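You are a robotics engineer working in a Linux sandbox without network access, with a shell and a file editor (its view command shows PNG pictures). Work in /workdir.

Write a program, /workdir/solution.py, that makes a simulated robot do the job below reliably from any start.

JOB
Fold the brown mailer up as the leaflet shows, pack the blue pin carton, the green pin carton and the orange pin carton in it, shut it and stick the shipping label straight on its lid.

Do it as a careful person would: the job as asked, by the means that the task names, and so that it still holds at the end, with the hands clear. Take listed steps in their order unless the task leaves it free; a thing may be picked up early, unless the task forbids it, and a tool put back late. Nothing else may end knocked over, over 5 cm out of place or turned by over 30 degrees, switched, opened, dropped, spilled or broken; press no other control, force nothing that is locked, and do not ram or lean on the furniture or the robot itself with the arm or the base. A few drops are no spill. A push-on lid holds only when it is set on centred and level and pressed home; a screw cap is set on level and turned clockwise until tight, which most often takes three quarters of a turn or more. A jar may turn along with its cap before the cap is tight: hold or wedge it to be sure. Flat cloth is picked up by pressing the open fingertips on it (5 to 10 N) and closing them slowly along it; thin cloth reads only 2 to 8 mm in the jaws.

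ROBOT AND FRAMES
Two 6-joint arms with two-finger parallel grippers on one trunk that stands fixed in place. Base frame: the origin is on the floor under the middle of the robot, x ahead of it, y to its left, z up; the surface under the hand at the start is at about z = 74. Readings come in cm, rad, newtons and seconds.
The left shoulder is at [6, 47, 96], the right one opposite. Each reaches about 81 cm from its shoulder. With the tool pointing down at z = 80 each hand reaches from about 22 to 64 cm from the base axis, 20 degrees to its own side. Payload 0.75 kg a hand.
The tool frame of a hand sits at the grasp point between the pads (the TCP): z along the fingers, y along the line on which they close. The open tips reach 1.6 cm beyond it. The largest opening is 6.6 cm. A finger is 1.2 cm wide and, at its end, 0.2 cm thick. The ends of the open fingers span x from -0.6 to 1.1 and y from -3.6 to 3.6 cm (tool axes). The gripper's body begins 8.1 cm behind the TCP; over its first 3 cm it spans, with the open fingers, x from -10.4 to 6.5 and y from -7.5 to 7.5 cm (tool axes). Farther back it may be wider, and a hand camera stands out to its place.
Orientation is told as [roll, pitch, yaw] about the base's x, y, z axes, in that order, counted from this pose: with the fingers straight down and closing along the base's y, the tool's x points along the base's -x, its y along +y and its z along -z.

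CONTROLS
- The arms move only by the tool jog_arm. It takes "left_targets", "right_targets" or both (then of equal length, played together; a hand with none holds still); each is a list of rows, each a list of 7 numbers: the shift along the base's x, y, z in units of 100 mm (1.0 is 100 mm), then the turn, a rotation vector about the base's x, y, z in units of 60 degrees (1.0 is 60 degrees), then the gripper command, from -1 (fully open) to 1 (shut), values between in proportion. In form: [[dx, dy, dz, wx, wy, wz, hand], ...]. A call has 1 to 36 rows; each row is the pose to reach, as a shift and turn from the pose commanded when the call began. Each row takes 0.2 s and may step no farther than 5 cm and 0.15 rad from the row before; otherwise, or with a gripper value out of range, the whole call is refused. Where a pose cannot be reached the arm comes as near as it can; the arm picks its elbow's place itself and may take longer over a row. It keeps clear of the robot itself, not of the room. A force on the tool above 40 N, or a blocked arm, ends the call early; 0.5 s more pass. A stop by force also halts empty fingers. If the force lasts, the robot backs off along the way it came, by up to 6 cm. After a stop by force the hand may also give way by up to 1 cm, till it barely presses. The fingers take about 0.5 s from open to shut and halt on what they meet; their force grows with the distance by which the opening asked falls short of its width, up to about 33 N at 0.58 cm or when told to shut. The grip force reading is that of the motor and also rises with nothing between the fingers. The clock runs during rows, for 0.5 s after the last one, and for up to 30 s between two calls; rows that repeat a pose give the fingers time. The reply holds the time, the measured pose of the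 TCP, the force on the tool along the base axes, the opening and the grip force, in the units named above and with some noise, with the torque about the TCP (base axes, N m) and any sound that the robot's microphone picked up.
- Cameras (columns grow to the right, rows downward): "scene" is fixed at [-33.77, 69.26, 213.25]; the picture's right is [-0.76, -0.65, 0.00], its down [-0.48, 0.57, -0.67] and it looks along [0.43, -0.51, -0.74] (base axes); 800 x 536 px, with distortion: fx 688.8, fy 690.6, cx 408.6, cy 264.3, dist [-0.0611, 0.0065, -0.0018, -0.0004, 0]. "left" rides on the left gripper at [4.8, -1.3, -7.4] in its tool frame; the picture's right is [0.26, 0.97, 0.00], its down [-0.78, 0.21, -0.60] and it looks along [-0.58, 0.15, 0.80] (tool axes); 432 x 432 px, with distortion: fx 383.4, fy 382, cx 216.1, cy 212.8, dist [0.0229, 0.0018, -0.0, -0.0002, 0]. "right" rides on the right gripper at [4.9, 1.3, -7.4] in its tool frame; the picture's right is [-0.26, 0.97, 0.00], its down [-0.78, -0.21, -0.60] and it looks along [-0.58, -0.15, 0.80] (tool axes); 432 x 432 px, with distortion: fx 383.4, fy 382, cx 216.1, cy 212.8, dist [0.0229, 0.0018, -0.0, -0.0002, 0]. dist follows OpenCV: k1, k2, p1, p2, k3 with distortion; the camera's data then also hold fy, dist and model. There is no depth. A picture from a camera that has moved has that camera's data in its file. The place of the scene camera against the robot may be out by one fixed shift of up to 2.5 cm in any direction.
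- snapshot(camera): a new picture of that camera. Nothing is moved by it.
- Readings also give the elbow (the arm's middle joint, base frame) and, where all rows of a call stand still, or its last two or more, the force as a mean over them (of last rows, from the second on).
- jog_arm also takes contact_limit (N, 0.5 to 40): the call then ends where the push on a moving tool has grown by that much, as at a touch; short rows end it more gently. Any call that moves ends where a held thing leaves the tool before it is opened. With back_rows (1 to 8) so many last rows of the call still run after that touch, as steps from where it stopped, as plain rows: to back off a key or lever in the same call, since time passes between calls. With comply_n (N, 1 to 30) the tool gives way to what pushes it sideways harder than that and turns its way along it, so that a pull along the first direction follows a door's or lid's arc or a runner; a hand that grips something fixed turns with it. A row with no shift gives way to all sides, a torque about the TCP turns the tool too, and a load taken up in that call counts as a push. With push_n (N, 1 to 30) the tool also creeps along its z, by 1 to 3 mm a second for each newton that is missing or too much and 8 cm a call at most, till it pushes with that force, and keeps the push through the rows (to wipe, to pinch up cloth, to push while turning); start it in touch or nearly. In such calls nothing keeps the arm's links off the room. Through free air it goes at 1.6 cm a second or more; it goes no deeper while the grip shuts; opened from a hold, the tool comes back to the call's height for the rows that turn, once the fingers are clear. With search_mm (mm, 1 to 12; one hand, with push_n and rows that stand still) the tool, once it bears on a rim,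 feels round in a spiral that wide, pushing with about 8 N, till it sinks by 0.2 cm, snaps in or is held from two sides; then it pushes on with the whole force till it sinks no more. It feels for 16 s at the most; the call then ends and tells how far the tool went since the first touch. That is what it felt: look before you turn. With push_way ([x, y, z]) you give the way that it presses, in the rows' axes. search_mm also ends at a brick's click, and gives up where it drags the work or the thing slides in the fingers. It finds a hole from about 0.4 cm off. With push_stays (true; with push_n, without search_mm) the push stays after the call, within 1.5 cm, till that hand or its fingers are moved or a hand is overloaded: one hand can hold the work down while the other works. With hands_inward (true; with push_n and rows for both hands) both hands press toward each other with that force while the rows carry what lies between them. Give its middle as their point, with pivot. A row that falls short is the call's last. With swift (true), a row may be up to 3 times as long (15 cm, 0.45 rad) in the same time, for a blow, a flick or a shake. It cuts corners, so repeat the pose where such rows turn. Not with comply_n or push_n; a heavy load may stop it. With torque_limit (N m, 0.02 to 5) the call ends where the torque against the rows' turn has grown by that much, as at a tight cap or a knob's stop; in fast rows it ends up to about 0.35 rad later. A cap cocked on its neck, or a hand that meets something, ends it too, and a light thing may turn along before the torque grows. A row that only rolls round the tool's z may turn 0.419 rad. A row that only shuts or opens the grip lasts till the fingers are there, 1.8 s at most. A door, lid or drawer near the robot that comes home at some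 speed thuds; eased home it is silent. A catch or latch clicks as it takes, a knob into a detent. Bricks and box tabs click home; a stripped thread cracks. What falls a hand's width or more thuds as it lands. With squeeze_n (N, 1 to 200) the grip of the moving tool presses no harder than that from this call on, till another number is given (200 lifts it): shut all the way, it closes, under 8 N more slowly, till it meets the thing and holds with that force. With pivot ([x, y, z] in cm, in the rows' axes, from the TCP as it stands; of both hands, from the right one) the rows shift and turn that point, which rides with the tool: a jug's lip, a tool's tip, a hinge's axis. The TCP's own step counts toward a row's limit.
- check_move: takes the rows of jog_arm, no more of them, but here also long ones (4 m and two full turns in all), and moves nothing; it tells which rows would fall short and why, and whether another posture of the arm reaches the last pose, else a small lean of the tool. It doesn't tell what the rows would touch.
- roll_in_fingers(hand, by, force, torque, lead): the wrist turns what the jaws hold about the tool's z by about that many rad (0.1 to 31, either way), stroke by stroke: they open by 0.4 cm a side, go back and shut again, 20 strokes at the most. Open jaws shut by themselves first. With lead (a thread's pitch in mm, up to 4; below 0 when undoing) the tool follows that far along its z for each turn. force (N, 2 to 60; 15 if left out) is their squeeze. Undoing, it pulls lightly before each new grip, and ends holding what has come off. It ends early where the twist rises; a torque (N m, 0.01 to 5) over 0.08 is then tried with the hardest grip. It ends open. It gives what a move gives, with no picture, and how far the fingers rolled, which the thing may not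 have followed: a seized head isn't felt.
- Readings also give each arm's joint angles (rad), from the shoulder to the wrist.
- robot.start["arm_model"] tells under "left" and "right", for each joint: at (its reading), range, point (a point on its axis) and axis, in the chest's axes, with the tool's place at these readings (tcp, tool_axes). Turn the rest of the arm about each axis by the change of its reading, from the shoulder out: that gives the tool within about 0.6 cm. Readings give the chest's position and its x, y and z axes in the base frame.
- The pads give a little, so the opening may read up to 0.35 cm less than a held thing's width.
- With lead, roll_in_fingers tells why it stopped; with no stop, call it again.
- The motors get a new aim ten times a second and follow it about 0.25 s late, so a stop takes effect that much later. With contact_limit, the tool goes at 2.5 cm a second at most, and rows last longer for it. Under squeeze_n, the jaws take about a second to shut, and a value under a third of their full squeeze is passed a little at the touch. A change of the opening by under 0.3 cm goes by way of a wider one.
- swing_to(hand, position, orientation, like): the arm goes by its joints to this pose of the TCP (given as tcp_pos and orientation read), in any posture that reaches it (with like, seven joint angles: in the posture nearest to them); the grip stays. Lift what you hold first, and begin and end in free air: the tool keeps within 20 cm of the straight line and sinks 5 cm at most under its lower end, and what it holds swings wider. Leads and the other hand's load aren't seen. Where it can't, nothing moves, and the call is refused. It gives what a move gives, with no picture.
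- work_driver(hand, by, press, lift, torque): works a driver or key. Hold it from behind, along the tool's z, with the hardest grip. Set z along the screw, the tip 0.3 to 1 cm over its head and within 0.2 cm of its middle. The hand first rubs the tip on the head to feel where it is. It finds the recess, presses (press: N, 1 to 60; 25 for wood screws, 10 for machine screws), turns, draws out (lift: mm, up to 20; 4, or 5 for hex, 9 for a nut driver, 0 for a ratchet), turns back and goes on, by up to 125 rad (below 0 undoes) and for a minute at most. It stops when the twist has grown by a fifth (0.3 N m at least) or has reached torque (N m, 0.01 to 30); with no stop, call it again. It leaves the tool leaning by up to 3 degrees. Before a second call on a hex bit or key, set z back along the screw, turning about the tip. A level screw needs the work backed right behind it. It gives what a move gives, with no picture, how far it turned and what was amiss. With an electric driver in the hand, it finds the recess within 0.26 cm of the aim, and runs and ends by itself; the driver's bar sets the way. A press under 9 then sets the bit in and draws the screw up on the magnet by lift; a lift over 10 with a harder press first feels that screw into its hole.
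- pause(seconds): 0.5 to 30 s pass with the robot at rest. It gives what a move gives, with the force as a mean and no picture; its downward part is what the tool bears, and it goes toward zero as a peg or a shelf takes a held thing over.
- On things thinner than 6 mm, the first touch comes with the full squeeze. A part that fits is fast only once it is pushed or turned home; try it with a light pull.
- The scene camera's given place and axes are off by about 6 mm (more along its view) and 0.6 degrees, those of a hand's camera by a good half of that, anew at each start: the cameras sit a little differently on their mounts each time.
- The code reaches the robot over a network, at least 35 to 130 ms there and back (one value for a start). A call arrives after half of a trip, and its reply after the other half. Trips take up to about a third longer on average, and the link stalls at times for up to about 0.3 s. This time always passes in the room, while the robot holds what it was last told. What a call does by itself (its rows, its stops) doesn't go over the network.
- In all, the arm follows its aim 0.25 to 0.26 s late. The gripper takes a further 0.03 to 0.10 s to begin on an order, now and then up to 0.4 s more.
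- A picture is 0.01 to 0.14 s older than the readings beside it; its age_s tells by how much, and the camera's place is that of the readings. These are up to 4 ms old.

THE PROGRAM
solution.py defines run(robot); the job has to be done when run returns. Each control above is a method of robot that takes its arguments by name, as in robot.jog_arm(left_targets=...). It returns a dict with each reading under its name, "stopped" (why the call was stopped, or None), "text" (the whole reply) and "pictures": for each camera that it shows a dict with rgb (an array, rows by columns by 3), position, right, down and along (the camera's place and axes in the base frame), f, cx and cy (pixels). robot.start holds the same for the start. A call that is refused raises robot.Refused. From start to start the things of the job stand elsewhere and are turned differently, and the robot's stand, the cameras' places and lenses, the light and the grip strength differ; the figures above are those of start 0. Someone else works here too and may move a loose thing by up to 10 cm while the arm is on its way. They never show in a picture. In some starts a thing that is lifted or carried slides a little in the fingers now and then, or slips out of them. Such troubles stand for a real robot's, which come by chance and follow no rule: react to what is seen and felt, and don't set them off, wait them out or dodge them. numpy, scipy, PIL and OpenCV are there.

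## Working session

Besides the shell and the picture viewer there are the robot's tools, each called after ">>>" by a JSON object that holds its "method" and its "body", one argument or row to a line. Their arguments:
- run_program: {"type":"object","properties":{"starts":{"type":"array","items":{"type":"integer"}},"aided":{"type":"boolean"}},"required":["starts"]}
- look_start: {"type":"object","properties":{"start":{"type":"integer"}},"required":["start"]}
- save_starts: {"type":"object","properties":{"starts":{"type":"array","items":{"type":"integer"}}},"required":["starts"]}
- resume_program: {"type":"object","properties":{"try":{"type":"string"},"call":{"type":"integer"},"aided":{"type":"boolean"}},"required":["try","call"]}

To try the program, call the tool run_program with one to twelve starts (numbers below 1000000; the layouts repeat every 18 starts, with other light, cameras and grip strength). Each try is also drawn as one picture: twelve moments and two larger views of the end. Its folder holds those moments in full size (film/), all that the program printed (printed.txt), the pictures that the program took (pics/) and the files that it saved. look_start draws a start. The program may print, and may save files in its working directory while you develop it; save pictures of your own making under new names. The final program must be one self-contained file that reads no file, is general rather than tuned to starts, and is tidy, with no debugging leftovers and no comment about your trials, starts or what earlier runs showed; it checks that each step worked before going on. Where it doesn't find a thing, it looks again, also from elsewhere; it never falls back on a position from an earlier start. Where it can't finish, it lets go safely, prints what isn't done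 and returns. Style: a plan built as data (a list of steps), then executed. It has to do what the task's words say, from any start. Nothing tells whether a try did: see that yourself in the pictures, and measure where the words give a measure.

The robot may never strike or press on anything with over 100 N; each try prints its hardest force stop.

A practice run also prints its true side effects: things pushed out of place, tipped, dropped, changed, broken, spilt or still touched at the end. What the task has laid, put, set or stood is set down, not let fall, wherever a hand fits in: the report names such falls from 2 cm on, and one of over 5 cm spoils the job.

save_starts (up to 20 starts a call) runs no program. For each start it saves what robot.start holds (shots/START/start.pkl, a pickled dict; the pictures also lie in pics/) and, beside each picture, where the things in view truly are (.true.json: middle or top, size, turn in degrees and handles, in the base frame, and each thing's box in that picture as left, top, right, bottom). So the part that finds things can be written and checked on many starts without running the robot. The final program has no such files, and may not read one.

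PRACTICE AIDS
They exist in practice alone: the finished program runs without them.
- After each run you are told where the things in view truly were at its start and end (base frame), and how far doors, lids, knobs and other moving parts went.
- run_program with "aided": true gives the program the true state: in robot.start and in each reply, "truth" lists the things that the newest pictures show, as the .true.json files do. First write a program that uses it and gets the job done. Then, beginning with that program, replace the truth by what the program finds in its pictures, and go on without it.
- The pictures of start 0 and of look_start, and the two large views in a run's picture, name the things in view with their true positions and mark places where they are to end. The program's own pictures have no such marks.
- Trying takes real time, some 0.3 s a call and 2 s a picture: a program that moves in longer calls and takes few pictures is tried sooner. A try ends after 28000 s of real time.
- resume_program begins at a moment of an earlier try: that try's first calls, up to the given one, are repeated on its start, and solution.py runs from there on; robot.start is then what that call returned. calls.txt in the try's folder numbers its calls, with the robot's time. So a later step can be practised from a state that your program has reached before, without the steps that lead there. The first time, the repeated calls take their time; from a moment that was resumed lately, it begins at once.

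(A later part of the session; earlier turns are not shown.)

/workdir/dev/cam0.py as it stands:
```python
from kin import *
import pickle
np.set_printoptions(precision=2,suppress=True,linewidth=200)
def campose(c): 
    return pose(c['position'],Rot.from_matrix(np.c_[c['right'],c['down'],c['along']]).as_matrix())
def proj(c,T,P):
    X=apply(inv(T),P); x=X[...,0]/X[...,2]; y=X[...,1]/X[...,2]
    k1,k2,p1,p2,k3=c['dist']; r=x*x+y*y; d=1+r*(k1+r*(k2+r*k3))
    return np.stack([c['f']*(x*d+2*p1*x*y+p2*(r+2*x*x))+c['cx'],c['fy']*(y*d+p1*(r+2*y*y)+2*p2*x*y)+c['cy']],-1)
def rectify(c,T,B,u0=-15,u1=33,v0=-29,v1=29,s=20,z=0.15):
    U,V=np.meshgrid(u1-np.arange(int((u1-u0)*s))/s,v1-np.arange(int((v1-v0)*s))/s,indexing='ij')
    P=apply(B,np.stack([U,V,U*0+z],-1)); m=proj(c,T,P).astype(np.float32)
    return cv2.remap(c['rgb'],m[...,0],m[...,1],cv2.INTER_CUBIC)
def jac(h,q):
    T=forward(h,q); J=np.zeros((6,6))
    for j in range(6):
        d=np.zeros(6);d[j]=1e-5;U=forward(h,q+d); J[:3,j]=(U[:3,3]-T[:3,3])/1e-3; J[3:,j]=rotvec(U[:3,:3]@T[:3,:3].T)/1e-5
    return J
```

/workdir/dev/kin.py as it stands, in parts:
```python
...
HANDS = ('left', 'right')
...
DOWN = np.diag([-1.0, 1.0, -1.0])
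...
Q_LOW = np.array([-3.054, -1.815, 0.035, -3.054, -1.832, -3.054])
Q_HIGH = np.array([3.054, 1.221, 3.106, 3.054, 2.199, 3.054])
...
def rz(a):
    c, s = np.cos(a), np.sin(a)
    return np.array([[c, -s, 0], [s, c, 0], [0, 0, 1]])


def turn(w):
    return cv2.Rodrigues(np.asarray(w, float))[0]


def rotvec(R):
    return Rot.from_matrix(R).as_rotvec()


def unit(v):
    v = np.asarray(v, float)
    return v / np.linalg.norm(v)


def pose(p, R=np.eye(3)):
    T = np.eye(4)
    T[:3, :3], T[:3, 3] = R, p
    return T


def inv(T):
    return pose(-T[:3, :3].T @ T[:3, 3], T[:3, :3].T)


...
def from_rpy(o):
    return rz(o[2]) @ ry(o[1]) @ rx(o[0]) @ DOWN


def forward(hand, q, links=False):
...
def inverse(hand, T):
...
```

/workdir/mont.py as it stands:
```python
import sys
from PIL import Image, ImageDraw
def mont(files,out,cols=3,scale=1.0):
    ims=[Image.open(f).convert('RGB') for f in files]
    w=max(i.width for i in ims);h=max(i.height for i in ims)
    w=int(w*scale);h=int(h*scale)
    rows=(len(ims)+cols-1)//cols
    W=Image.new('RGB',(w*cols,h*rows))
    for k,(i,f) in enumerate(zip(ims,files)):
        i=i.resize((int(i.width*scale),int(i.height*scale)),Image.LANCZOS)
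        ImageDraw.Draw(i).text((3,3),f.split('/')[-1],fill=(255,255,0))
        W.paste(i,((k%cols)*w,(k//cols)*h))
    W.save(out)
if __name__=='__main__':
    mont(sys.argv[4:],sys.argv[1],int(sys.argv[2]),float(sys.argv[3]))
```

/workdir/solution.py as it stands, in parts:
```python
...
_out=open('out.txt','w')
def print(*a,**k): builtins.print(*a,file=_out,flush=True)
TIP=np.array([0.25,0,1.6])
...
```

```bash
cd /workdir/dev; cat > core1.py <<'E'
import pickle, builtins
np.set_printoptions(precision=2,suppress=True,linewidth=200)
_out=open('out.txt','w')
def print(*a,**k): builtins.print(*a,file=_out,flush=True)
KP=np.array([55.,265,250,65,130,15])
DEAD=np.radians([0.3,0.55,0.4,0.17,0.1,0.33])
OFF={'right':np.radians([-1.2,0.5,-1.0,3.2,-0.7,1.2]),'left':np.radians([0,-0.6,1.2,0,-1.0,-1.0])}
def jac(h,q):
    T=forward(h,q); J=np.zeros((6,6))
    for j in range(6):
        d=np.zeros(6);d[j]=1e-5;U=forward(h,q+d); J[:3,j]=(U[:3,3]-T[:3,3])/1e-3; J[3:,j]=rotvec(U[:3,:3]@T[:3,:3].T)/1e-5
    return J
def between(A,B,t):
    return pose(A[:3,3]+t*(B[:3,3]-A[:3,3]),turn(t*rotvec(B[:3,:3]@A[:3,:3].T))@A[:3,:3])
def tool(z,y):
    z=unit(z); y=unit(np.asarray(y,float)-z*np.dot(y,z)); return np.c_[np.cross(y,z),y,z]
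class Rig:
    def __init__(s,robot):
        s.robot=robot; s.log=[]; s.read(robot.start)
        s.cmd={h:s.raw[h].copy() for h in HANDS}
        s.aim={h:s.at[h].copy() for h in HANDS}
        s.play={h:np.zeros(6) for h in HANDS}
        s.load={h:np.zeros(3) for h in HANDS}
        s.grip={h:1-2*min(robot.start[h+'_grip_width']/6.6,1) for h in HANDS}
        s.log.append(('start',None,robot.start))
    def read(s,r):
        s.last=r
        s.raw={h:pose(r[h+'_tcp_pos'],from_rpy(r[h+'_orientation'])) for h in HANDS}
        s.q={h:inverse(h,s.raw[h]) for h in HANDS}
        s.at={h:forward(h,s.q[h]+OFF[h]) for h in HANDS}
        s.force={h:np.array(r[h+'_ft_force']) for h in HANDS}
    def go(s,step=3.0,ang=0.1,hold=0,grip=None,push=None,opts={},**paths):
        grip=grip or {}; push=push or {}
        paths={h:(p if isinstance(p,list) else [p]) for h,p in paths.items()}
        for h in list(grip)+list(push): paths.setdefault(h,[s.aim[h]]*max([1]+[len(p) for p in paths.values()]))
        n=len(next(iter(paths.values()))); rows={h:[] for h in paths}; prev={h:s.aim[h] for h in paths}
        for i in range(n):
            k=max(int(max(np.linalg.norm(p[i][:3,3]-prev[h][:3,3])/step,np.linalg.norm(rotvec(p[i][:3,:3]@prev[h][:3,:3].T))/ang)-1e-9)+1 for h,p in paths.items())
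            for h,p in paths.items():
                rows[h]+=[between(prev[h],p[i],(j+1)/k) for j in range(k)]; prev[h]=p[i]
        for h in rows:
            rows[h]+=[rows[h][-1]]*hold
            q0=inverse(h,s.aim[h]); out=[]; F0=s.load[h]; F1=np.array(push.get(h,F0),float)
            for i,T in enumerate(rows[h]):
                q=inverse(h,T)
                if q is None or (q<Q_LOW).any() or (q>Q_HIGH).any(): raise Exception(f'unreachable {h} {T[:3,3]} {q}')
                s.play[h]=np.clip(s.play[h]+3*(q-q0),-DEAD,DEAD); q0=q
                F=F0+(F1-F0)*min(1,(i+1)/3 if len(rows[h])>2 else 1)
                out.append(forward(h,q-OFF[h]+s.play[h]+(jac(h,q)[:3].T@F/KP if F.any() else 0)))
            s.aim[h]=rows[h][-1]; rows[h]=out; s.load[h]=F1
        s.grip.update(grip)
        N=len(next(iter(rows.values())))
        for a in range(0,N,36):
            kw={h+'_targets':[[float(x) for x in np.r_[(T[:3,3]-s.cmd[h][:3,3])/10,rotvec(T[:3,:3]@s.cmd[h][:3,:3].T)/np.radians(60),s.grip[h]]] for T in rows[h][a:a+36]] for h in rows}
            r=s.robot.jog_arm(**kw,**opts); s.read(r)
            for h in rows: s.cmd[h]=rows[h][a:a+36][-1]
            s.log.append(('jog',{h:s.cmd[h].copy() for h in HANDS},r))
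            extra=[l for l in r['text'].split('\n') if not l.startswith(('left_','right_','chest','clock','left joints','right joints','stops so'))]
            if extra: print('   !',len(s.log)-1,extra)
            if r['stopped'] or any('out of reach' in k for k in r):
                for h in rows: s.cmd[h]=s.raw[h].copy(); s.aim[h]=s.at[h].copy(); s.play[h]*=0; s.load[h]=np.zeros(3)
                return False
        return True
    def snap(s,c):
        r=s.robot.snapshot(camera=c); s.last=dict(s.last,**r); s.log.append(('snap',{h:s.cmd[h].copy() for h in HANDS},s.last)); return r['pictures'][c]
    def show(s,h,tag=''):
        print(f'[{len(s.log)-1}]',tag,h[0],'err',s.at[h][:3,3]-s.aim[h][:3,3],'rot',np.degrees(rotvec(s.at[h][:3,:3]@s.aim[h][:3,:3].T)).round(1),'F',s.force[h],'w',s.last[h+'_grip_width'],end='')
    def save(s): pickle.dump(s.log,open('log.pkl','wb'))
CAM={'left':pose([4.87,-1.3,-7.36],np.array([[0.256,-0.776,-0.577],[0.967,0.206,0.153],[0,-0.597,0.802]])),
     'right':pose([4.87,1.27,-7.44],np.array([[-0.256,-0.776,-0.577],[0.967,-0.206,-0.153],[0,-0.597,0.802]]))}
for _h in CAM: CAM[_h][:3,:3]=Rot.from_matrix(CAM[_h][:3,:3]).as_matrix()
def look(h,eye,at,down):
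    z=unit(np.array(at,float)-eye); y=unit(np.array(down,float)-z*np.dot(down,z))
    return pose(eye,np.c_[np.cross(y,z),y,z])@inv(CAM[h])
TIP=np.array([0.25,0,1.6])
def tip(p,R,off=TIP): return pose(np.asarray(p,float)-R@off,R)
SHORT={'front wall':'F','back wall':'B','lid':'Lid','tuck flap':'T'}
for _s in('left','right'):
    for _n,_k in(('outer wall','o'),('wall top','t'),('inner wall','i'),('front ear','fe'),('back ear','be'),('lid wing','w')): SHORT[_s+' '+_n]=_s[0].upper()+_k
def truth(g):
    return {t['name']:t for t in g.last.get('truth',[])}
def state(g,tag=''):
    t=truth(g); m=t.get('brown mailer')
    print('  S',tag,m and (m['centre'],m['yaw']+90,m['tilt']),' '.join(f"{k}={t['brown mailer '+n]['now']:.0f}" for n,k in SHORT.items() if 'brown mailer '+n in t and abs(t['brown mailer '+n]['now'])>0.5))
def boxpose(g):
    m=truth(g)['brown mailer']; return pose([m['centre'][0],m['centre'][1],74.0],rz(np.radians(m['yaw']+90)))
def run(robot):
    g=Rig(robot)
    try: body(g)
    finally: g.save()
E
cat > e4.py <<'E'
def body(g):
    g.go(left=pose([34,30,95],DOWN),right=pose([36,-30,95],DOWN),grip={'left':1})
    g.snap('scene'); B=boxpose(g)
    Rl=tool([0,-0.3,-1],[1,0,0])
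    g.go(left=B@tip([0,5,8],Rl)); g.go(left=B@tip([0,5,0.3],Rl),step=1); g.go(push={'left':[0,0,-12]},hold=3); g.show('left'); state(g)
    for el in (65,40):
        e=np.radians(el); R=tool([0,np.cos(e),-np.sin(e)],[0,np.sin(e),np.cos(e)]); off=np.array([0.25,-3.4,1.6])
        P=lambda v,z: B@tip([0,v,z],R,off)
        g.go(right=P(-27.5,10)); g.go(right=P(-27.5,1),step=1.5); g.go(right=P(-27.5,0),step=0.3,push={'right':[0,0,-3]},hold=2); g.show('right'); state(g)
        g.snap('right')
        for v in(-26.5,-26,-25.5,-25,-24.5):
            g.go(right=P(v,0),step=0.3); g.show('right',v); state(g)
        g.snap('right')
        for z in(0.3,0.6,1,1.5,2,3):
            g.go(right=P(-24.5+z*z/14,z),step=0.3,push={'right':[0,0,0]}); g.show('right',z); state(g)
        g.snap('right')
        g.go(right=P(-28,4),step=1); g.go(right=P(-28,10)); g.show('right'); state(g)
E
cat kin.py core1.py e4.py > ../solution.py; sed -i 's/def print(\*a,\*\*k): builtins.print(\*a,file=_out,flush=True)/def print(*a,**k): builtins.print(*a,file=_out,flush=True,**k)/' core1.py ../solution.py
```

```text
(no output)
```

>>> {"method": "run_program", "body": {
  "starts": [7],
  "aided": true
}}

```text
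start 7: the program ran to its end; ended at 51 s after 43 calls; force stops 0; side effects: mailer is still touched; picture: runs/006_start7/film.png
truly, at the start (base frame, cm): brown mailer middle [34.5, -1.0, 74.1], turned -88.0 degrees; blue pin carton middle [51.0, 28.6, 74.8], turned -180.0 degrees; brown mailer inside top [34.9, -1.0, 74.3], turned -88.0 degrees; green pin carton middle [52.8, 21.8, 74.8], turned -9.0 degrees; orange pin carton middle [55.2, 35.8, 74.8], turned -17.0 degrees; shipping label middle [43.1, -52.7, 81.5], turned -108.0 degrees; brown mailer right outer wall middle [35.1, -15.5, 74.1], turned to -0.0 degrees (shut 90.0, open 0.0); brown mailer left inner wall middle [33.7, 21.4, 74.1], turned to 0.0 degrees (shut 90.0, open 0.0); brown mailer right front ear middle [25.8, -14.4, 74.1], turned to -0.0 degrees (shut 90.0, open 0.0); brown mailer left wall top middle [33.8, 17.5, 74.1], turned to 0.0 degrees (shut 90.0, open 0.0); brown mailer right wall top middle [35.2, -19.5, 74.1], turned to 0.0 degrees (shut 90.0, open 0.0); brown mailer front wall middle [25.2, -1.4, 74.1], turned to -0.0 degrees (shut 90.0, open 0.0); brown mailer right back ear middle [44.2, -13.7, 74.1], turned to 0.0 degrees (shut 90.0, open 0.0); brown mailer left outer wall middle [34.0, 13.5, 74.1], turned to -0.0 degrees (shut 90.0, open 0.0); brown mailer back wall middle [43.8, -0.7, 74.1], turned to -0.0 degrees (shut 90.0, open 0.0); brown mailer left back ear middle [43.2, 12.3, 74.1], turned to 0.0 degrees (shut 90.0, open 0.0)
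truly, at the end (base frame, cm): brown mailer middle [34.9, -0.8, 74.1], turned -86.0 degrees; blue pin carton middle [51.0, 28.6, 74.8], turned -180.0 degrees; brown mailer inside top [35.3, -0.8, 74.3], turned -86.0 degrees; green pin carton middle [52.8, 21.8, 74.8], turned -9.0 degrees; orange pin carton middle [55.2, 35.8, 74.8], turned -17.0 degrees; shipping label middle [43.1, -52.7, 81.5], turned -108.0 degrees; brown mailer left outer wall middle [34.0, 13.7, 74.2], turned to 0.0 degrees (shut 90.0, open 0.0); brown mailer front wall middle [25.7, -1.4, 74.2], turned to 0.1 degrees (shut 90.0, open 0.0); brown mailer back wall middle [44.2, -0.2, 74.1], turned to 0.0 degrees (shut 90.0, open 0.0); brown mailer left front ear middle [24.9, 11.6, 74.2], turned to 0.0 degrees (shut 90.0, open 0.0); brown mailer left back ear middle [43.2, 12.8, 74.2], turned to 0.0 degrees (shut 90.0, open 0.0); brown mailer left wall top middle [33.7, 17.7, 74.2], turned to -0.0 degrees (shut 90.0, open 0.0); brown mailer right inner wall middle [36.4, -23.1, 74.2], turned to -0.5 degrees (shut 90.0, open 0.0); brown mailer right wall top middle [36.1, -19.2, 74.2], turned to -0.5 degrees (shut 90.0, open 0.0); brown mailer left inner wall middle [33.5, 21.6, 74.2], turned to -0.0 degrees (shut 90.0, open 0.0); brown mailer right outer wall middle [35.9, -15.3, 74.2], turned to 0.6 degrees (shut 90.0, open 0.0)
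truly, parts that move: brown mailer right outer wall turns from 90 (shut) to 0 (open) degrees: -0 at the start, -0 to 1.3 on the way, 0.6 at the end; brown mailer left inner wall turns from 90 (shut) to 0 (open) degrees: 0 at the start, 0 to 0 on the way, -0 at the end; brown mailer right front ear turns from 90 (shut) to 0 (open) degrees: -0 at the start, -0 to -0 on the way, 0 at the end; brown mailer left wall top turns from 90 (shut) to 0 (open) degrees: 0 at the start, 0 to 0 on the way, -0 at the end; brown mailer right wall top turns from 90 (shut) to 0 (open) degrees: 0 at the start, -0.5 to 10.5 on the way, -0.5 at the end; brown mailer front wall turns from 90 (shut) to 0 (open) degrees: -0 at the start, -0 to 0.1 on the way, 0.1 at the end; brown mailer right back ear turns from 90 (shut) to 0 (open) degrees: 0 at the start, 0 to 0 on the way, 0 at the end; brown mailer left outer wall turns from 90 (shut) to 0 (open) degrees: -0 at the start, -0 to 0.1 on the way, 0 at the end
```

```bash
cd /workdir; D=$(ls -d runs/* | tail -1); cat $D/out.txt | cut -c1-190;  python3 mont.py pics/a.png 3 1.0 $(ls $D/pics/*right.png | tail -6)
```

```text
[5]  l err [-0.52  0.2   0.14] rot [-0.1  1.6 -0.8] F [-0.6  1.4 21.3] w 0.0  S  ([34.6, -1.1, 74.1], 2.0, 0) 
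[8]  r err [-0.58 -0.36  0.3 ] rot [ 0.7  0.8 -0.1] F [-0.9  0.4  1.7] w 6.59  S  ([34.6, -1.1, 74.1], 2.0, 0) 
[10] -26.5 r err [-0.46 -0.33  0.29] rot [ 0.5  0.7 -0.4] F [-3.4 -1.6  1. ] w 6.59  S  ([34.6, -1.1, 74.1], 2.0, 0) 
[11] -26 r err [-0.61 -0.35  0.24] rot [ 0.4  0.6 -0.1] F [-2.  -2.3  1.2] w 6.59  S  ([34.6, -1.1, 74.1], 2.0, 0) 
[12] -25.5 r err [-0.34 -0.81  0.06] rot [ 0.2  0.7 -0.7] F [-3.5 -6.   2.2] w 6.59  S  ([34.6, -1.1, 74.1], 2.0, 0) 
[13] -25 r err [-0.28 -1.3   0.04] rot [ 0.1  0.9 -1.2] F [-3.5 -9.9  4.3] w 6.59  S  ([34.6, -1.1, 74.1], 2.0, 0) 
[14] -24.5 r err [-0.15 -1.73  0.04] rot [-0.1  1.  -1.6] F [ -5.5 -13.6   7.7] w 6.59  S  ([34.6, -1.1, 74.1], 2.0, 0) 
[16] 0.3 r err [-0.14 -1.72 -0.12] rot [-0.5  0.8 -1.6] F [ -1.2 -10.9  -3.2] w 6.59  S  ([34.6, -1.1, 74.1], 2.0, 0) Ro=1
[17] 0.6 r err [-0.09 -1.69 -0.22] rot [-0.6  1.  -1.7] F [ -1.3 -12.4  -3.2] w 6.59  S  ([34.6, -1.1, 74.1], 2.0, 0) Ro=1
[18] 1 r err [-0.08 -1.7  -0.1 ] rot [-0.5  0.9 -1.5] F [ -1.  -11.4  -2.2] w 6.59  S  ([34.6, -1.1, 74.1], 2.0, 0) Rt=3 Ri=3
[19] 1.5 r err [-0.06 -1.71 -0.12] rot [-0.5  1.  -1.6] F [ -1.2 -10.8  -1.8] w 6.59  S  ([34.6, -1.0, 74.1], 2.0, 0) Rt=5 Ri=5
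[20] 2 r err [ 0.06 -1.69 -0.05] rot [-0.3  0.6 -1.6] F [ -1.9 -12.4  -1.3] w 6.59  S  ([34.7, -1.0, 74.1], 3.0, 0) Rt=7 Ri=7
[21] 3 r err [-0.4  -0.26  0.33] rot [ 0.8  0.5 -0.2] F [-1.5 -2.1 -2.3] w 6.59  S  ([34.7, -1.0, 74.1], 3.0, 0) 
[24]  r err [-0.11  0.06  0.43] rot [ 0.8  0.6 -0.5] F [-1.   0.3 -2.5] w 6.59  S  ([34.7, -1.0, 74.1], 3.0, 0) 
[27]  r err [-0.44 -0.12  0.25] rot [ 0.8  0.5 -0.7] F [-1.6  0.1  2.5] w 6.59  S  ([34.7, -1.0, 74.1], 3.0, 0) 
[29] -26.5 r err [-0.18 -0.67  0.15] rot [ 0.7  0.9 -1.5] F [-3.5 -7.4  7.3] w 6.57  S  ([34.7, -1.0, 74.1], 3.0, 0) 
[30] -26 r err [-0.43 -0.31  0.15] rot [ 0.6  0.9 -0.9] F [-1.8 -1.2  1.8] w 6.59  S  ([34.7, -1.0, 74.1], 3.0, 0) 
[31] -25.5 r err [-0.37 -0.81  0.13] rot [ 0.6  1.1 -1.2] F [-4.1 -9.4  7.4] w 6.57  S  ([34.7, -1.0, 74.1], 3.0, 0) 
[32] -25 r err [-0.31 -1.3   0.1 ] rot [ 0.5  1.4 -1.6] F [ -7.3 -15.7  13.4] w 6.55  S  ([34.7, -1.0, 74.1], 3.0, 0) 
[33] -24.5 r err [-0.24 -1.83  0.07] rot [ 0.3  1.7 -2.1] F [-12.5 -24.   21.3] w 6.53  S  ([34.7, -1.0, 74.1], 3.0, 0) 
[35] 0.3 r err [-0.06 -1.65 -0.21] rot [-0.3  1.3 -2.4] F [ -1.1 -12.6  -1.9] w 6.59  S  ([34.8, -0.9, 74.1], 3.0, 0) 
[36] 0.6 r err [ 0.16 -1.6  -0.12] rot [-0.2  0.6 -2.4] F [  0.3 -11.9  -3.6] w 6.59  S  ([34.8, -0.8, 74.1], 3.0, 0) Rt=1 Ri=1
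[37] 1 r err [ 0.24 -1.61 -0.05] rot [-0.2  0.7 -2.5] F [  0.7 -11.4  -2.5] w 6.59  S  ([34.9, -0.8, 74.1], 3.0, 0) Rt=3 Ri=3
[38] 1.5 r err [ 0.3  -1.59  0.05] rot [-0.2  0.7 -2.6] F [  0.1 -10.8  -1.9] w 6.59  S  ([34.9, -0.8, 74.1], 4.0, 0) Rt=5 Ri=6
[39] 2 r err [ 0.35 -1.62 -0.  ] rot [-0.1  0.6 -2.6] F [  0.3 -12.   -0.5] w 6.59  S  ([34.9, -0.8, 74.1], 4.0, 0) Rt=6 Ri=7
[40] 3 r err [ 0.42 -1.59  0.14] rot [ 0.1  0.4 -2.7] F [  0.2 -12.3   1.1] w 6.59  S  ([34.9, -0.8, 74.1], 4.0, 0) Rt=10 Ri=12
[43]  r err [-0.3  -0.1   0.55] rot [ 1.   0.8 -0.7] F [-0.9 -0.5 -3.4] w 6.59  S  ([34.9, -0.8, 74.1], 4.0, 0) Ro=1
```

View /workdir/pics/a.png

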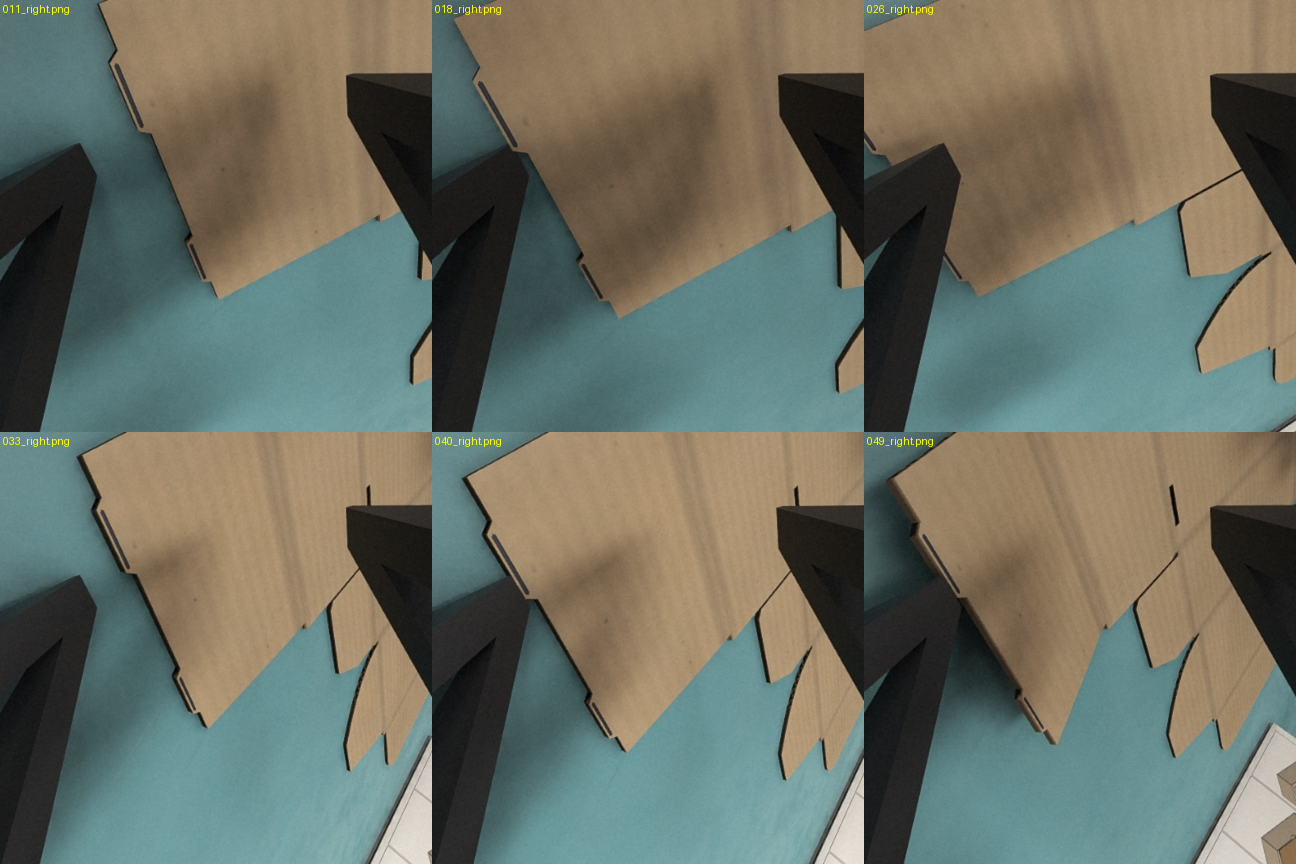

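```bash
cd /workdir/dev; cat > sag.py <<'E'
from cam0 import *
from scipy.optimize import least_squares
KP=np.array([55.,265,250,65,130,15])
data=[]
runs=['003_start7','004_start7','004_start3']
for ri,run in enumerate(runs):
    log=pickle.load(open(f'/workdir/runs/{run}/log.pkl','rb')); st=log[0][2]
    for hi,h in enumerate(HANDS):
        R0=from_rpy(st[h+'_orientation']); prev=None; play=np.zeros(6)
        for k,c,r in log[1:]:
            if k!='jog': continue
            T=c[h].copy(); T[:3,:3]=T[:3,:3]@R0.T@DOWN
            qc=inverse(h,T); q=inverse(h,pose(r[h+'_tcp_pos'],from_rpy(r[h+'_orientation'])))
            if prev is not None and np.abs(qc-prev).max()<1e-6: continue
            if prev is not None: play=np.clip(play+(qc-prev)/np.radians(0.5),-1,1)
            prev=qc
            Tt,sh,el,wr=forward(h,q,True); J=jac(h,q); Ji=np.linalg.inv(J)
            ax=J[3:].T
            def tq(p,upto):
                o=[sh,sh,el,wr,wr,wr]; return np.array([np.cross(p-o[j],[0,0,-1])@ax[j]/100 if j<upto else 0 for j in range(6)])
            G=np.array([tq(el,2),tq(wr,3),tq(Tt[:3,3]-Tt[:3,2]*10,6),tq(Tt[:3,3]-Tt[:3,2]*10-10*Tt[:3,0],6)-tq(Tt[:3,3]-Tt[:3,2]*10,6)])
            data.append((ri*2+hi,qc-q,Ji[:,:3]/100,play.copy(),G))
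n=len(runs)*2
def res(x,full=False):
    out=[]
    for i,e,Ji,pl,G in data:
        out.append(np.degrees(e+Ji@x[i*3:i*3+3]-pl*np.radians(x[3*n:3*n+6])+(x[3*n+6:3*n+10]@G)/KP*np.r_[1,1,x[3*n+10:3*n+14]]))
    out=np.array(out)
    return out if full else np.r_[out.ravel(),x[3*n+10:]-1]
x=np.r_[np.zeros(3*n+10),np.ones(4)]
x=least_squares(res,x,loss='soft_l1',f_scale=0.3).x
print(x[:3*n].reshape(-1,3)); print('dead',x[3*n:3*n+6],'G',x[3*n+6:3*n+10],x[3*n+10:])
r=res(x,True); print(r.std(0))
for i in range(n): m=np.array([d[0]==i for d in data]); print(r[m].mean(0),r[m].std(0))
E
python3 sag.py
```

```text
[[ 0.06 -0.26  0.84]
 [ 0.24  0.05  0.95]
 [ 0.15 -0.12  0.8 ]
 [ 0.2   0.01  1.03]
 [ 0.15 -0.09  0.81]
 [ 0.14 -0.03  0.99]]
dead [-0.03  0.31  0.27  0.05  0.04  0.09] G [ 3.73 -3.25 12.09 -0.09] [1.25 0.97 0.79 1.02]
[0.21 0.26 0.25 0.12 0.18 0.22]
[-0.02  0.29 -0.01  0.07  0.09  0.09] [0.32 0.46 0.59 0.17 0.26 0.39]
[-0.18  0.08  0.03  0.02  0.03  0.19] [0.28 0.38 0.45 0.1  0.25 0.23]
[-0.03 -0.01  0.01  0.03 -0.   -0.  ] [0.19 0.18 0.17 0.1  0.16 0.18]
[-0.17  0.02 -0.01 -0.04 -0.05  0.21] [0.18 0.28 0.21 0.12 0.16 0.18]
[-0.01  0.03  0.03  0.02  0.02 -0.  ] [0.21 0.2  0.21 0.13 0.16 0.18]
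[-0.16 -0.01  0.   -0.05 -0.03  0.2 ] [0.15 0.24 0.2  0.13 0.17 0.18]
```

```bash
cd /workdir/dev; python3 - <<'E'
s=open('sag.py').read()
s=s.replace("if prev is not None: play=np.clip(play+(qc-prev)/np.radians(0.5),-1,1)","if prev is not None: play=np.clip(play*np.exp(-(r['clock']-t0)/TAU)+(qc-prev)/np.radians([.3,.6,.4,.2,.1,.35]),-1,1)\n            t0=r['clock']")
s=s.replace("data=[]","import sys\nTAU=float(sys.argv[1])\ndata=[]")
s=s.replace("for i in range(n): m=","for i in range(0): m=")
open('sag.py','w').write(s)
E
for t in 3 8 20; do python3 sag.py $t | tail -4; done
```

```text
 [ 0.13 -0.09  0.82]
 [ 0.12 -0.03  1.  ]]
dead [0.31 0.57 0.43 0.14 0.12 0.32] G [ 6.32 -0.45  6.94 -0.55] [1.38 1.07 0.79 1.07]
[0.13 0.22 0.21 0.11 0.17 0.18]
 [ 0.13 -0.09  0.82]
 [ 0.11 -0.03  1.  ]]
dead [0.28 0.55 0.41 0.12 0.1  0.3 ] G [ 6.25 -0.74  7.39 -0.38] [1.4  1.11 0.74 1.06]
[0.12 0.21 0.21 0.12 0.17 0.18]
 [ 0.13 -0.09  0.82]
 [ 0.11 -0.02  1.  ]]
dead [0.21 0.49 0.38 0.09 0.08 0.24] G [ 5.31 -1.13  8.52 -0.22] [1.35 1.1  0.72 1.05]
[0.13 0.22 0.22 0.12 0.17 0.19]
```

```bash
cd /workdir/dev; python3 - <<'E'
from cam0 import *
from PIL import Image
import json
ims=[]
for s in (8,0,9,2):
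    d=pickle.load(open(f'/workdir/shots/{s}/start.pkl','rb')); c=d['pictures']['scene']
    im=rectify(c,campose(c),np.eye(4),-25,40,-75,75,s=5,z=83.0)
    for u in range(-20,40,10): cv2.line(im,(0,(40-u)*5),(2000,(40-u)*5),(255,0,0),1)
    for v in range(-70,71,10): cv2.line(im,((75-v)*5,0),((75-v)*5,2000),(255,0,0),1)
    ims.append(im)
A=np.vstack([np.hstack(ims[:2]),np.hstack(ims[2:])])
ims=[]
for s in (8,17,9,2):
    d=pickle.load(open(f'/workdir/shots/{s}/start.pkl','rb')); c=d['pictures']['scene']
    im=rectify(c,campose(c),np.eye(4),5,100,-75,75,s=5,z=74.0)
    for u in range(10,100,10): cv2.line(im,(0,(100-u)*5),(2000,(100-u)*5),(255,0,0),1)
    for v in range(-70,71,10): cv2.line(im,((75-v)*5,0),((75-v)*5,2000),(255,0,0),1)
    ims.append(im)
Image.fromarray(np.vstack([A,np.hstack(ims[:2]),np.hstack(ims[2:])])).save('../pics/a.png')
E
```

```text
(no output)
```

View /workdir/pics/a.png

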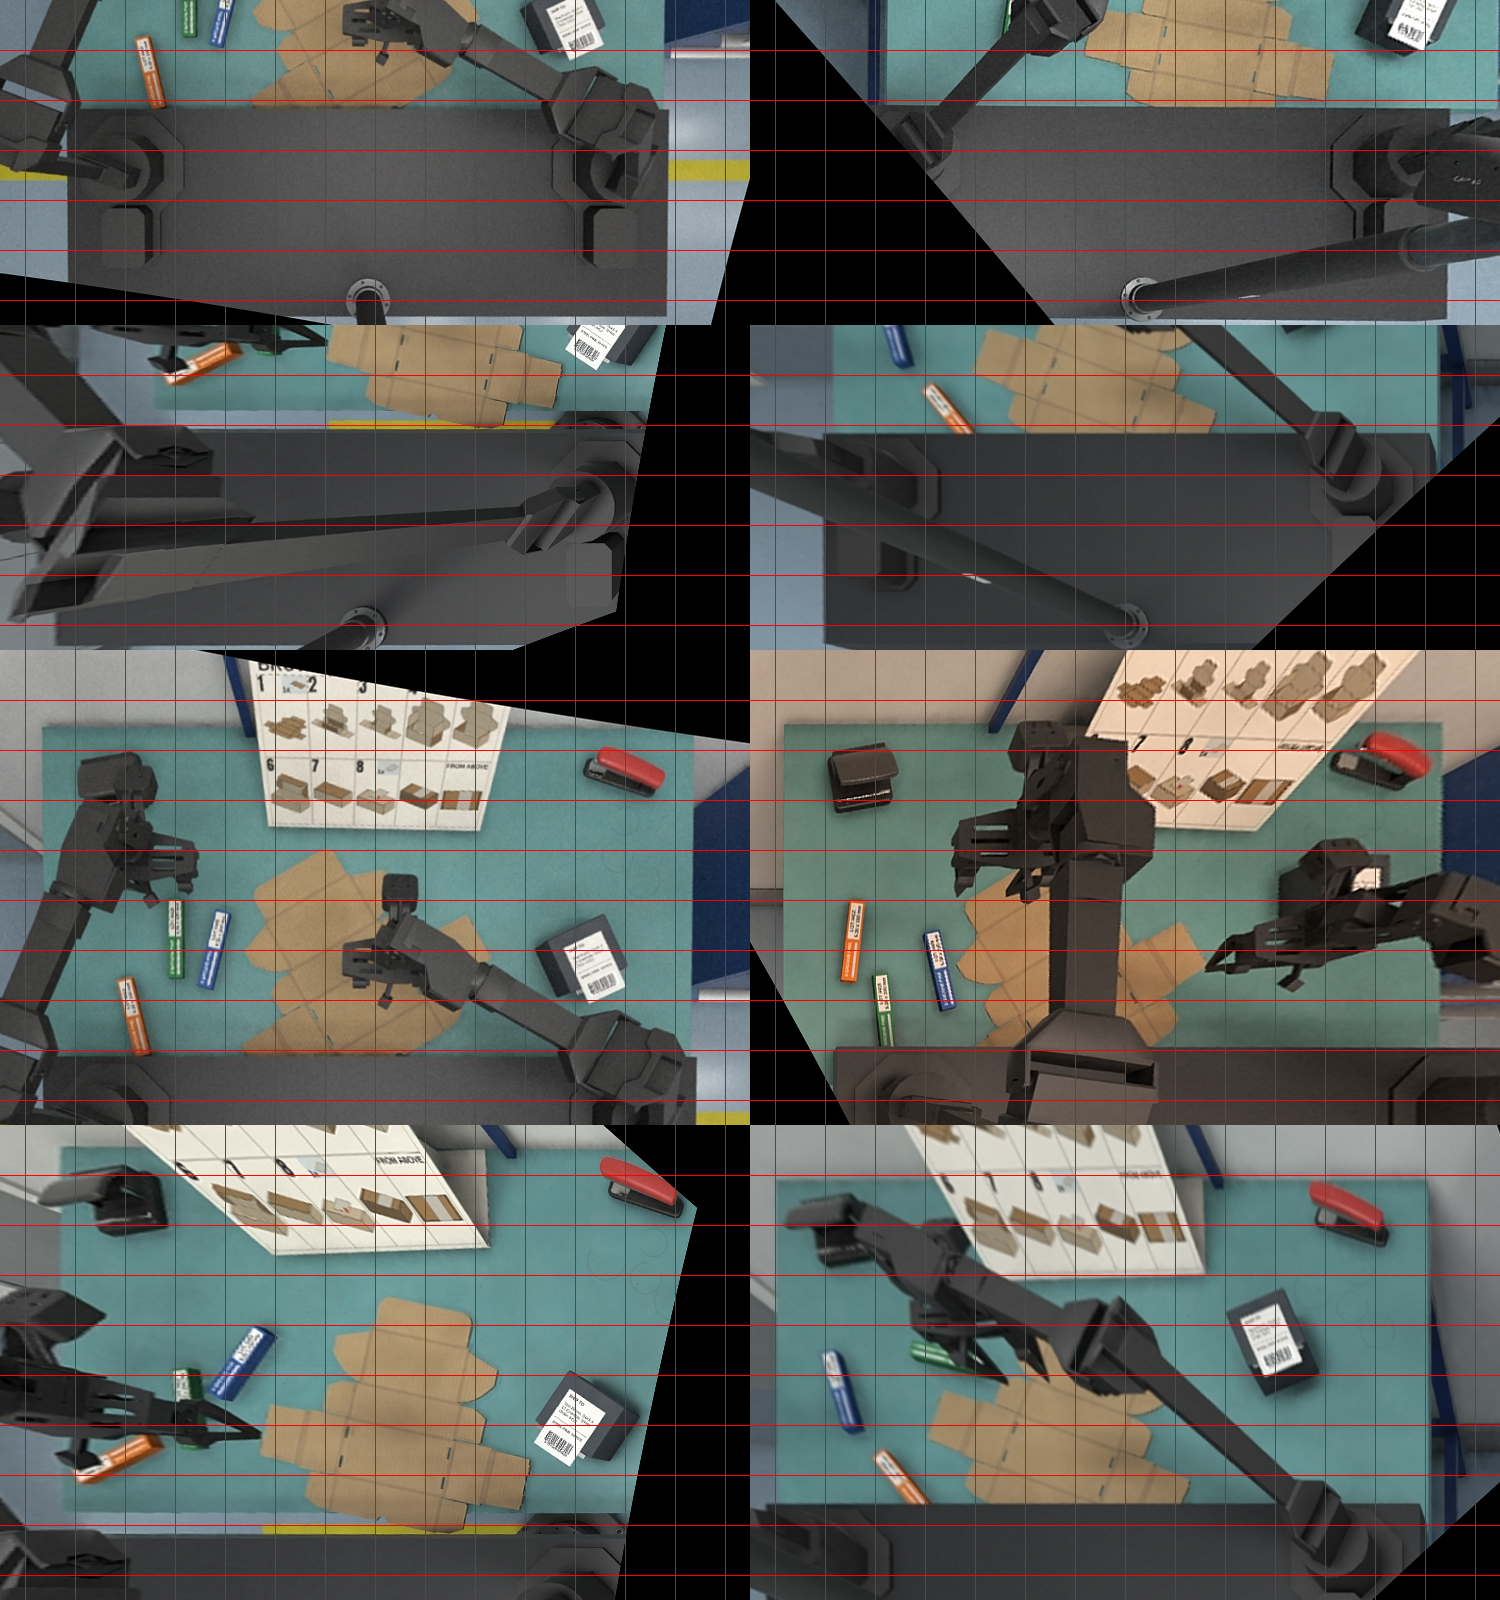

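```bash
cd /workdir/dev; python3 - <<'E'
s=open('core1.py').read()
s=s.replace("""        s.cmd={h:s.raw[h].copy() for h in HANDS}
        s.aim=""","""        s.cmd={h:pose(forward(h,s.q[h]+sag(h,s.q[h]))[:3,3],DOWN) for h in HANDS}
        s.bias={h:np.zeros(6) for h in HANDS}
        s.aim=""")
s=s.replace("out.append(forward(h,q-OFF[h]+s.play[h]+","out.append(forward(h,q-OFF[h]+s.play[h]+sag(h,q)+s.bias[h]+")
s=s.replace("def between(","""def sag(h,q):
    T,sh,el,wr=forward(h,q,True); J=jac(h,q); c=T[:3,3]-T[:3,2]*10
    t=np.array([np.cross(c-o,[0,0,7.0])@J[3:,j]/100 for j,o in enumerate([sh,sh,el,wr,wr,wr])])*[1,1,1.4,1.1,0.75,1]
    t[1]+=np.cross(el-sh,[0,0,5.5])@J[3:,1]/100
    return t/KP
def between(""")
s=s.replace("    def snap(s,c):","""    def settle(s,h,n=2,tol=0.1):
        for i in range(n):
            if np.linalg.norm(s.at[h][:3,3]-s.aim[h][:3,3])<tol: break
            e=inverse(h,s.aim[h])-OFF[h]-s.q[h]
            s.bias[h]+=e*0.9; s.play[h]=np.clip(s.play[h]+2*e,-DEAD,DEAD); s.go(**{h:s.aim[h]})
    def touch(s,h,F,depth=0.5):
        T=s.aim[h].copy()
        for i in range(4):
            T=T.copy(); T[2,3]-=depth if i==0 else 0.3
            s.go(**{h:T},step=0.4,hold=1)
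            if s.at[h][2,3]-T[2,3]>0.25: break
        T=T.copy(); T[2,3]=s.at[h][2,3]
        s.go(**{h:T},push={h:[0,0,-F]})
        return T
    def snap(s,c):""")
open('core1.py','w').write(s)
E
cat > e4.py <<'E'
def edgefold(g,h,B,hinge,out,L,a1,R,F=6,follow=0.0,off=TIP,stages=(20,40,55,70)):
    hinge=np.array(hinge,float); out=np.array(out,float); up=np.array([0,0,1.]); ax=np.cross(out,up)
    P=lambda r,z: B@tip(hinge+out*r+up*z,R,off)
    g.go(**{h:P(L+1.2,6)}); g.go(**{h:P(L+1.2,0.4)},step=1); g.settle(h); g.show(h,'above'); state(g)
    T=g.touch(h,2,0.7); dz=T[2,3]-P(0,0)[2,3]; g.show(h,f'touch dz={dz:.2f}'); state(g)
    o=B[:3,:3]@out
    g.go(**{h:P(L-0.6,dz)},step=0.3,hold=1); g.show(h,'edge'); state(g)
    r=L-0.6+(g.at[h][:3,3]-g.aim[h][:3,3])@o; print('r',r)
    g.go(**{h:P(r,dz)},push={h:-F*o+[0,0,-2]}); g.show(h,'load'); state(g)
    a0=0
    for a in stages:
        for b in np.linspace(a0,a,3)[1:]:
            t=np.radians(b); Rr=turn(ax*t); d=Rr@out
            g.go(**{h:B@tip(hinge+up*(0.15+dz)+Rr@(out*r-up*0.15),turn(ax*t*follow)@R,off)},push={h:-F*(B[:3,:3]@d)},step=0.6)
        a0=a; g.show(h,a); state(g)
    g.go(**{h:B@tip(hinge+up*(0.15+dz)+Rr@(out*(r+3)),turn(ax*t*follow)@R,off)},push={h:[0,0,0]},step=1); g.show(h,'off'); state(g)
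    g.go(**{h:pose(g.aim[h][:3,3]+[0,0,5],g.aim[h][:3,:3])}); state(g)
def body(g):
    g.go(left=pose([34,30,95],DOWN),right=pose([36,-30,95],DOWN),grip={'left':1,'right':1}); g.show('left'); g.show('right')
    g.snap('scene'); B=boxpose(g)
    Rl=tool([0,-0.3,-1],[1,0,0])
    g.go(left=B@tip([0,5,8],Rl)); g.go(left=B@tip([0,5,0.7],Rl),step=1); g.show('left'); g.settle('left'); g.show('left'); g.touch('left',12,0.7); g.show('left'); state(g)
    edgefold(g,'right',B,[0,-18.3,0],[0,-1,0],7.9,70,tool([0,0.2,-1],[0,1,0]),follow=0.2)
    edgefold(g,'right',B,[8.8,-10.5,0],[0,-1,0],5.4,70,tool([0,0.2,-1],[0,1,0]),follow=0.2,stages=(20,40,60,80))
    edgefold(g,'right',B,[19.4,-9.7,0],[0,-1,0],6.5,70,tool([0,0.3,-1],[0,1,0]),follow=0.0,stages=(20,40,55))
    g.snap('scene')
E
cat kin.py core1.py e4.py > ../solution.py
```

```text
(no output)
```

>>> {"method": "run_program", "body": {
  "starts": [7],
  "aided": true
}}

```text
start 7: the program ran to its end; ended at 77 s after 62 calls; force stops 0; side effects: mailer is still touched; picture: runs/007_start7/film.png
truly, at the start (base frame, cm): brown mailer middle [34.5, -1.0, 74.1], turned -88.0 degrees; blue pin carton middle [51.0, 28.6, 74.8], turned -180.0 degrees; brown mailer inside top [34.9, -1.0, 74.3], turned -88.0 degrees; green pin carton middle [52.8, 21.8, 74.8], turned -9.0 degrees; orange pin carton middle [55.2, 35.8, 74.8], turned -17.0 degrees; shipping label middle [43.1, -52.7, 81.5], turned -108.0 degrees; brown mailer right outer wall middle [35.1, -15.5, 74.1], turned to -0.0 degrees (shut 90.0, open 0.0); brown mailer left inner wall middle [33.7, 21.4, 74.1], turned to 0.0 degrees (shut 90.0, open 0.0); brown mailer right front ear middle [25.8, -14.4, 74.1], turned to -0.0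 degrees (shut 90.0, open 0.0); brown mailer left wall top middle [33.8, 17.5, 74.1], turned to 0.0 degrees (shut 90.0, open 0.0); brown mailer right wall top middle [35.2, -19.5, 74.1], turned to 0.0 degrees (shut 90.0, open 0.0); brown mailer front wall middle [25.2, -1.4, 74.1], turned to -0.0 degrees (shut 90.0, open 0.0); brown mailer right back ear middle [44.2, -13.7, 74.1], turned to 0.0 degrees (shut 90.0, open 0.0); brown mailer left outer wall middle [34.0, 13.5, 74.1], turned to -0.0 degrees (shut 90.0, open 0.0); brown mailer back wall middle [43.8, -0.7, 74.1], turned to -0.0 degrees (shut 90.0, open 0.0); brown mailer left back ear middle [43.2, 12.3, 74.1], turned to 0.0 degrees (shut 90.0, open 0.0)
truly, at the end (base frame, cm): brown mailer middle [34.4, -0.7, 74.1], turned -86.0 degrees; blue pin carton middle [51.0, 28.6, 74.8], turned -180.0 degrees; green pin carton middle [52.8, 21.8, 74.8], turned -9.0 degrees; orange pin carton middle [55.2, 35.8, 74.8], turned -17.0 degrees; shipping label middle [43.1, -52.7, 81.5], turned -108.0 degrees; brown mailer front wall middle [25.2, -1.2, 74.2], turned to 0.0 degrees (shut 90.0, open 0.0); brown mailer left outer wall middle [33.5, 13.8, 74.2], turned to 0.0 degrees (shut 90.0, open 0.0); brown mailer back wall middle [43.7, -0.1, 74.1], turned to 0.0 degrees (shut 90.0, open 0.0); brown mailer left front ear middle [24.5, 11.8, 74.2], turned to 0.0 degrees (shut 90.0, open 0.0); brown mailer left back ear middle [42.7, 12.9, 74.2], turned to 0.0 degrees (shut 90.0, open 0.0); brown mailer left wall top middle [33.3, 17.8, 74.2], turned to -0.0 degrees (shut 90.0, open 0.0); brown mailer right lid wing middle [53.6, -11.9, 74.2], turned to 0.0 degrees (shut 90.0, open 0.0); brown mailer right back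 ear middle [44.4, -13.1, 74.2], turned to 1.3 degrees (shut 90.0, open 0.0); brown mailer left inner wall middle [33.0, 21.7, 74.2], turned to -0.0 degrees (shut 90.0, open 0.0); brown mailer right outer wall middle [35.3, -15.1, 74.2], turned to 0.0 degrees (shut 90.0, open 0.0); brown mailer lid middle [52.8, 0.5, 74.2], turned to -0.0 degrees (shut 90.0, open 0.0)
truly, parts that move: brown mailer right outer wall turns from 90 (shut) to 0 (open) degrees: -0 at the start, -0 to -0 on the way, 0 at the end; brown mailer left inner wall turns from 90 (shut) to 0 (open) degrees: 0 at the start, 0 to 0 on the way, -0 at the end; brown mailer right front ear turns from 90 (shut) to 0 (open) degrees: -0 at the start, -0 to -0 on the way, -0 at the end; brown mailer left wall top turns from 90 (shut) to 0 (open) degrees: 0 at the start, 0 to 0 on the way, -0 at the end; brown mailer right wall top turns from 90 (shut) to 0 (open) degrees: 0 at the start, 0 to 0 on the way, -0 at the end; brown mailer front wall turns from 90 (shut) to 0 (open) degrees: -0 at the start, -0 to -0 on the way, 0 at the end; brown mailer right back ear turns from 90 (shut) to 0 (open) degrees: 0 at the start, 0 to 1.4 on the way, 1.3 at the end; brown mailer left outer wall turns from 90 (shut) to 0 (open) degrees: -0 at the start, -0 to -0 on the way, 0 at the end
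```

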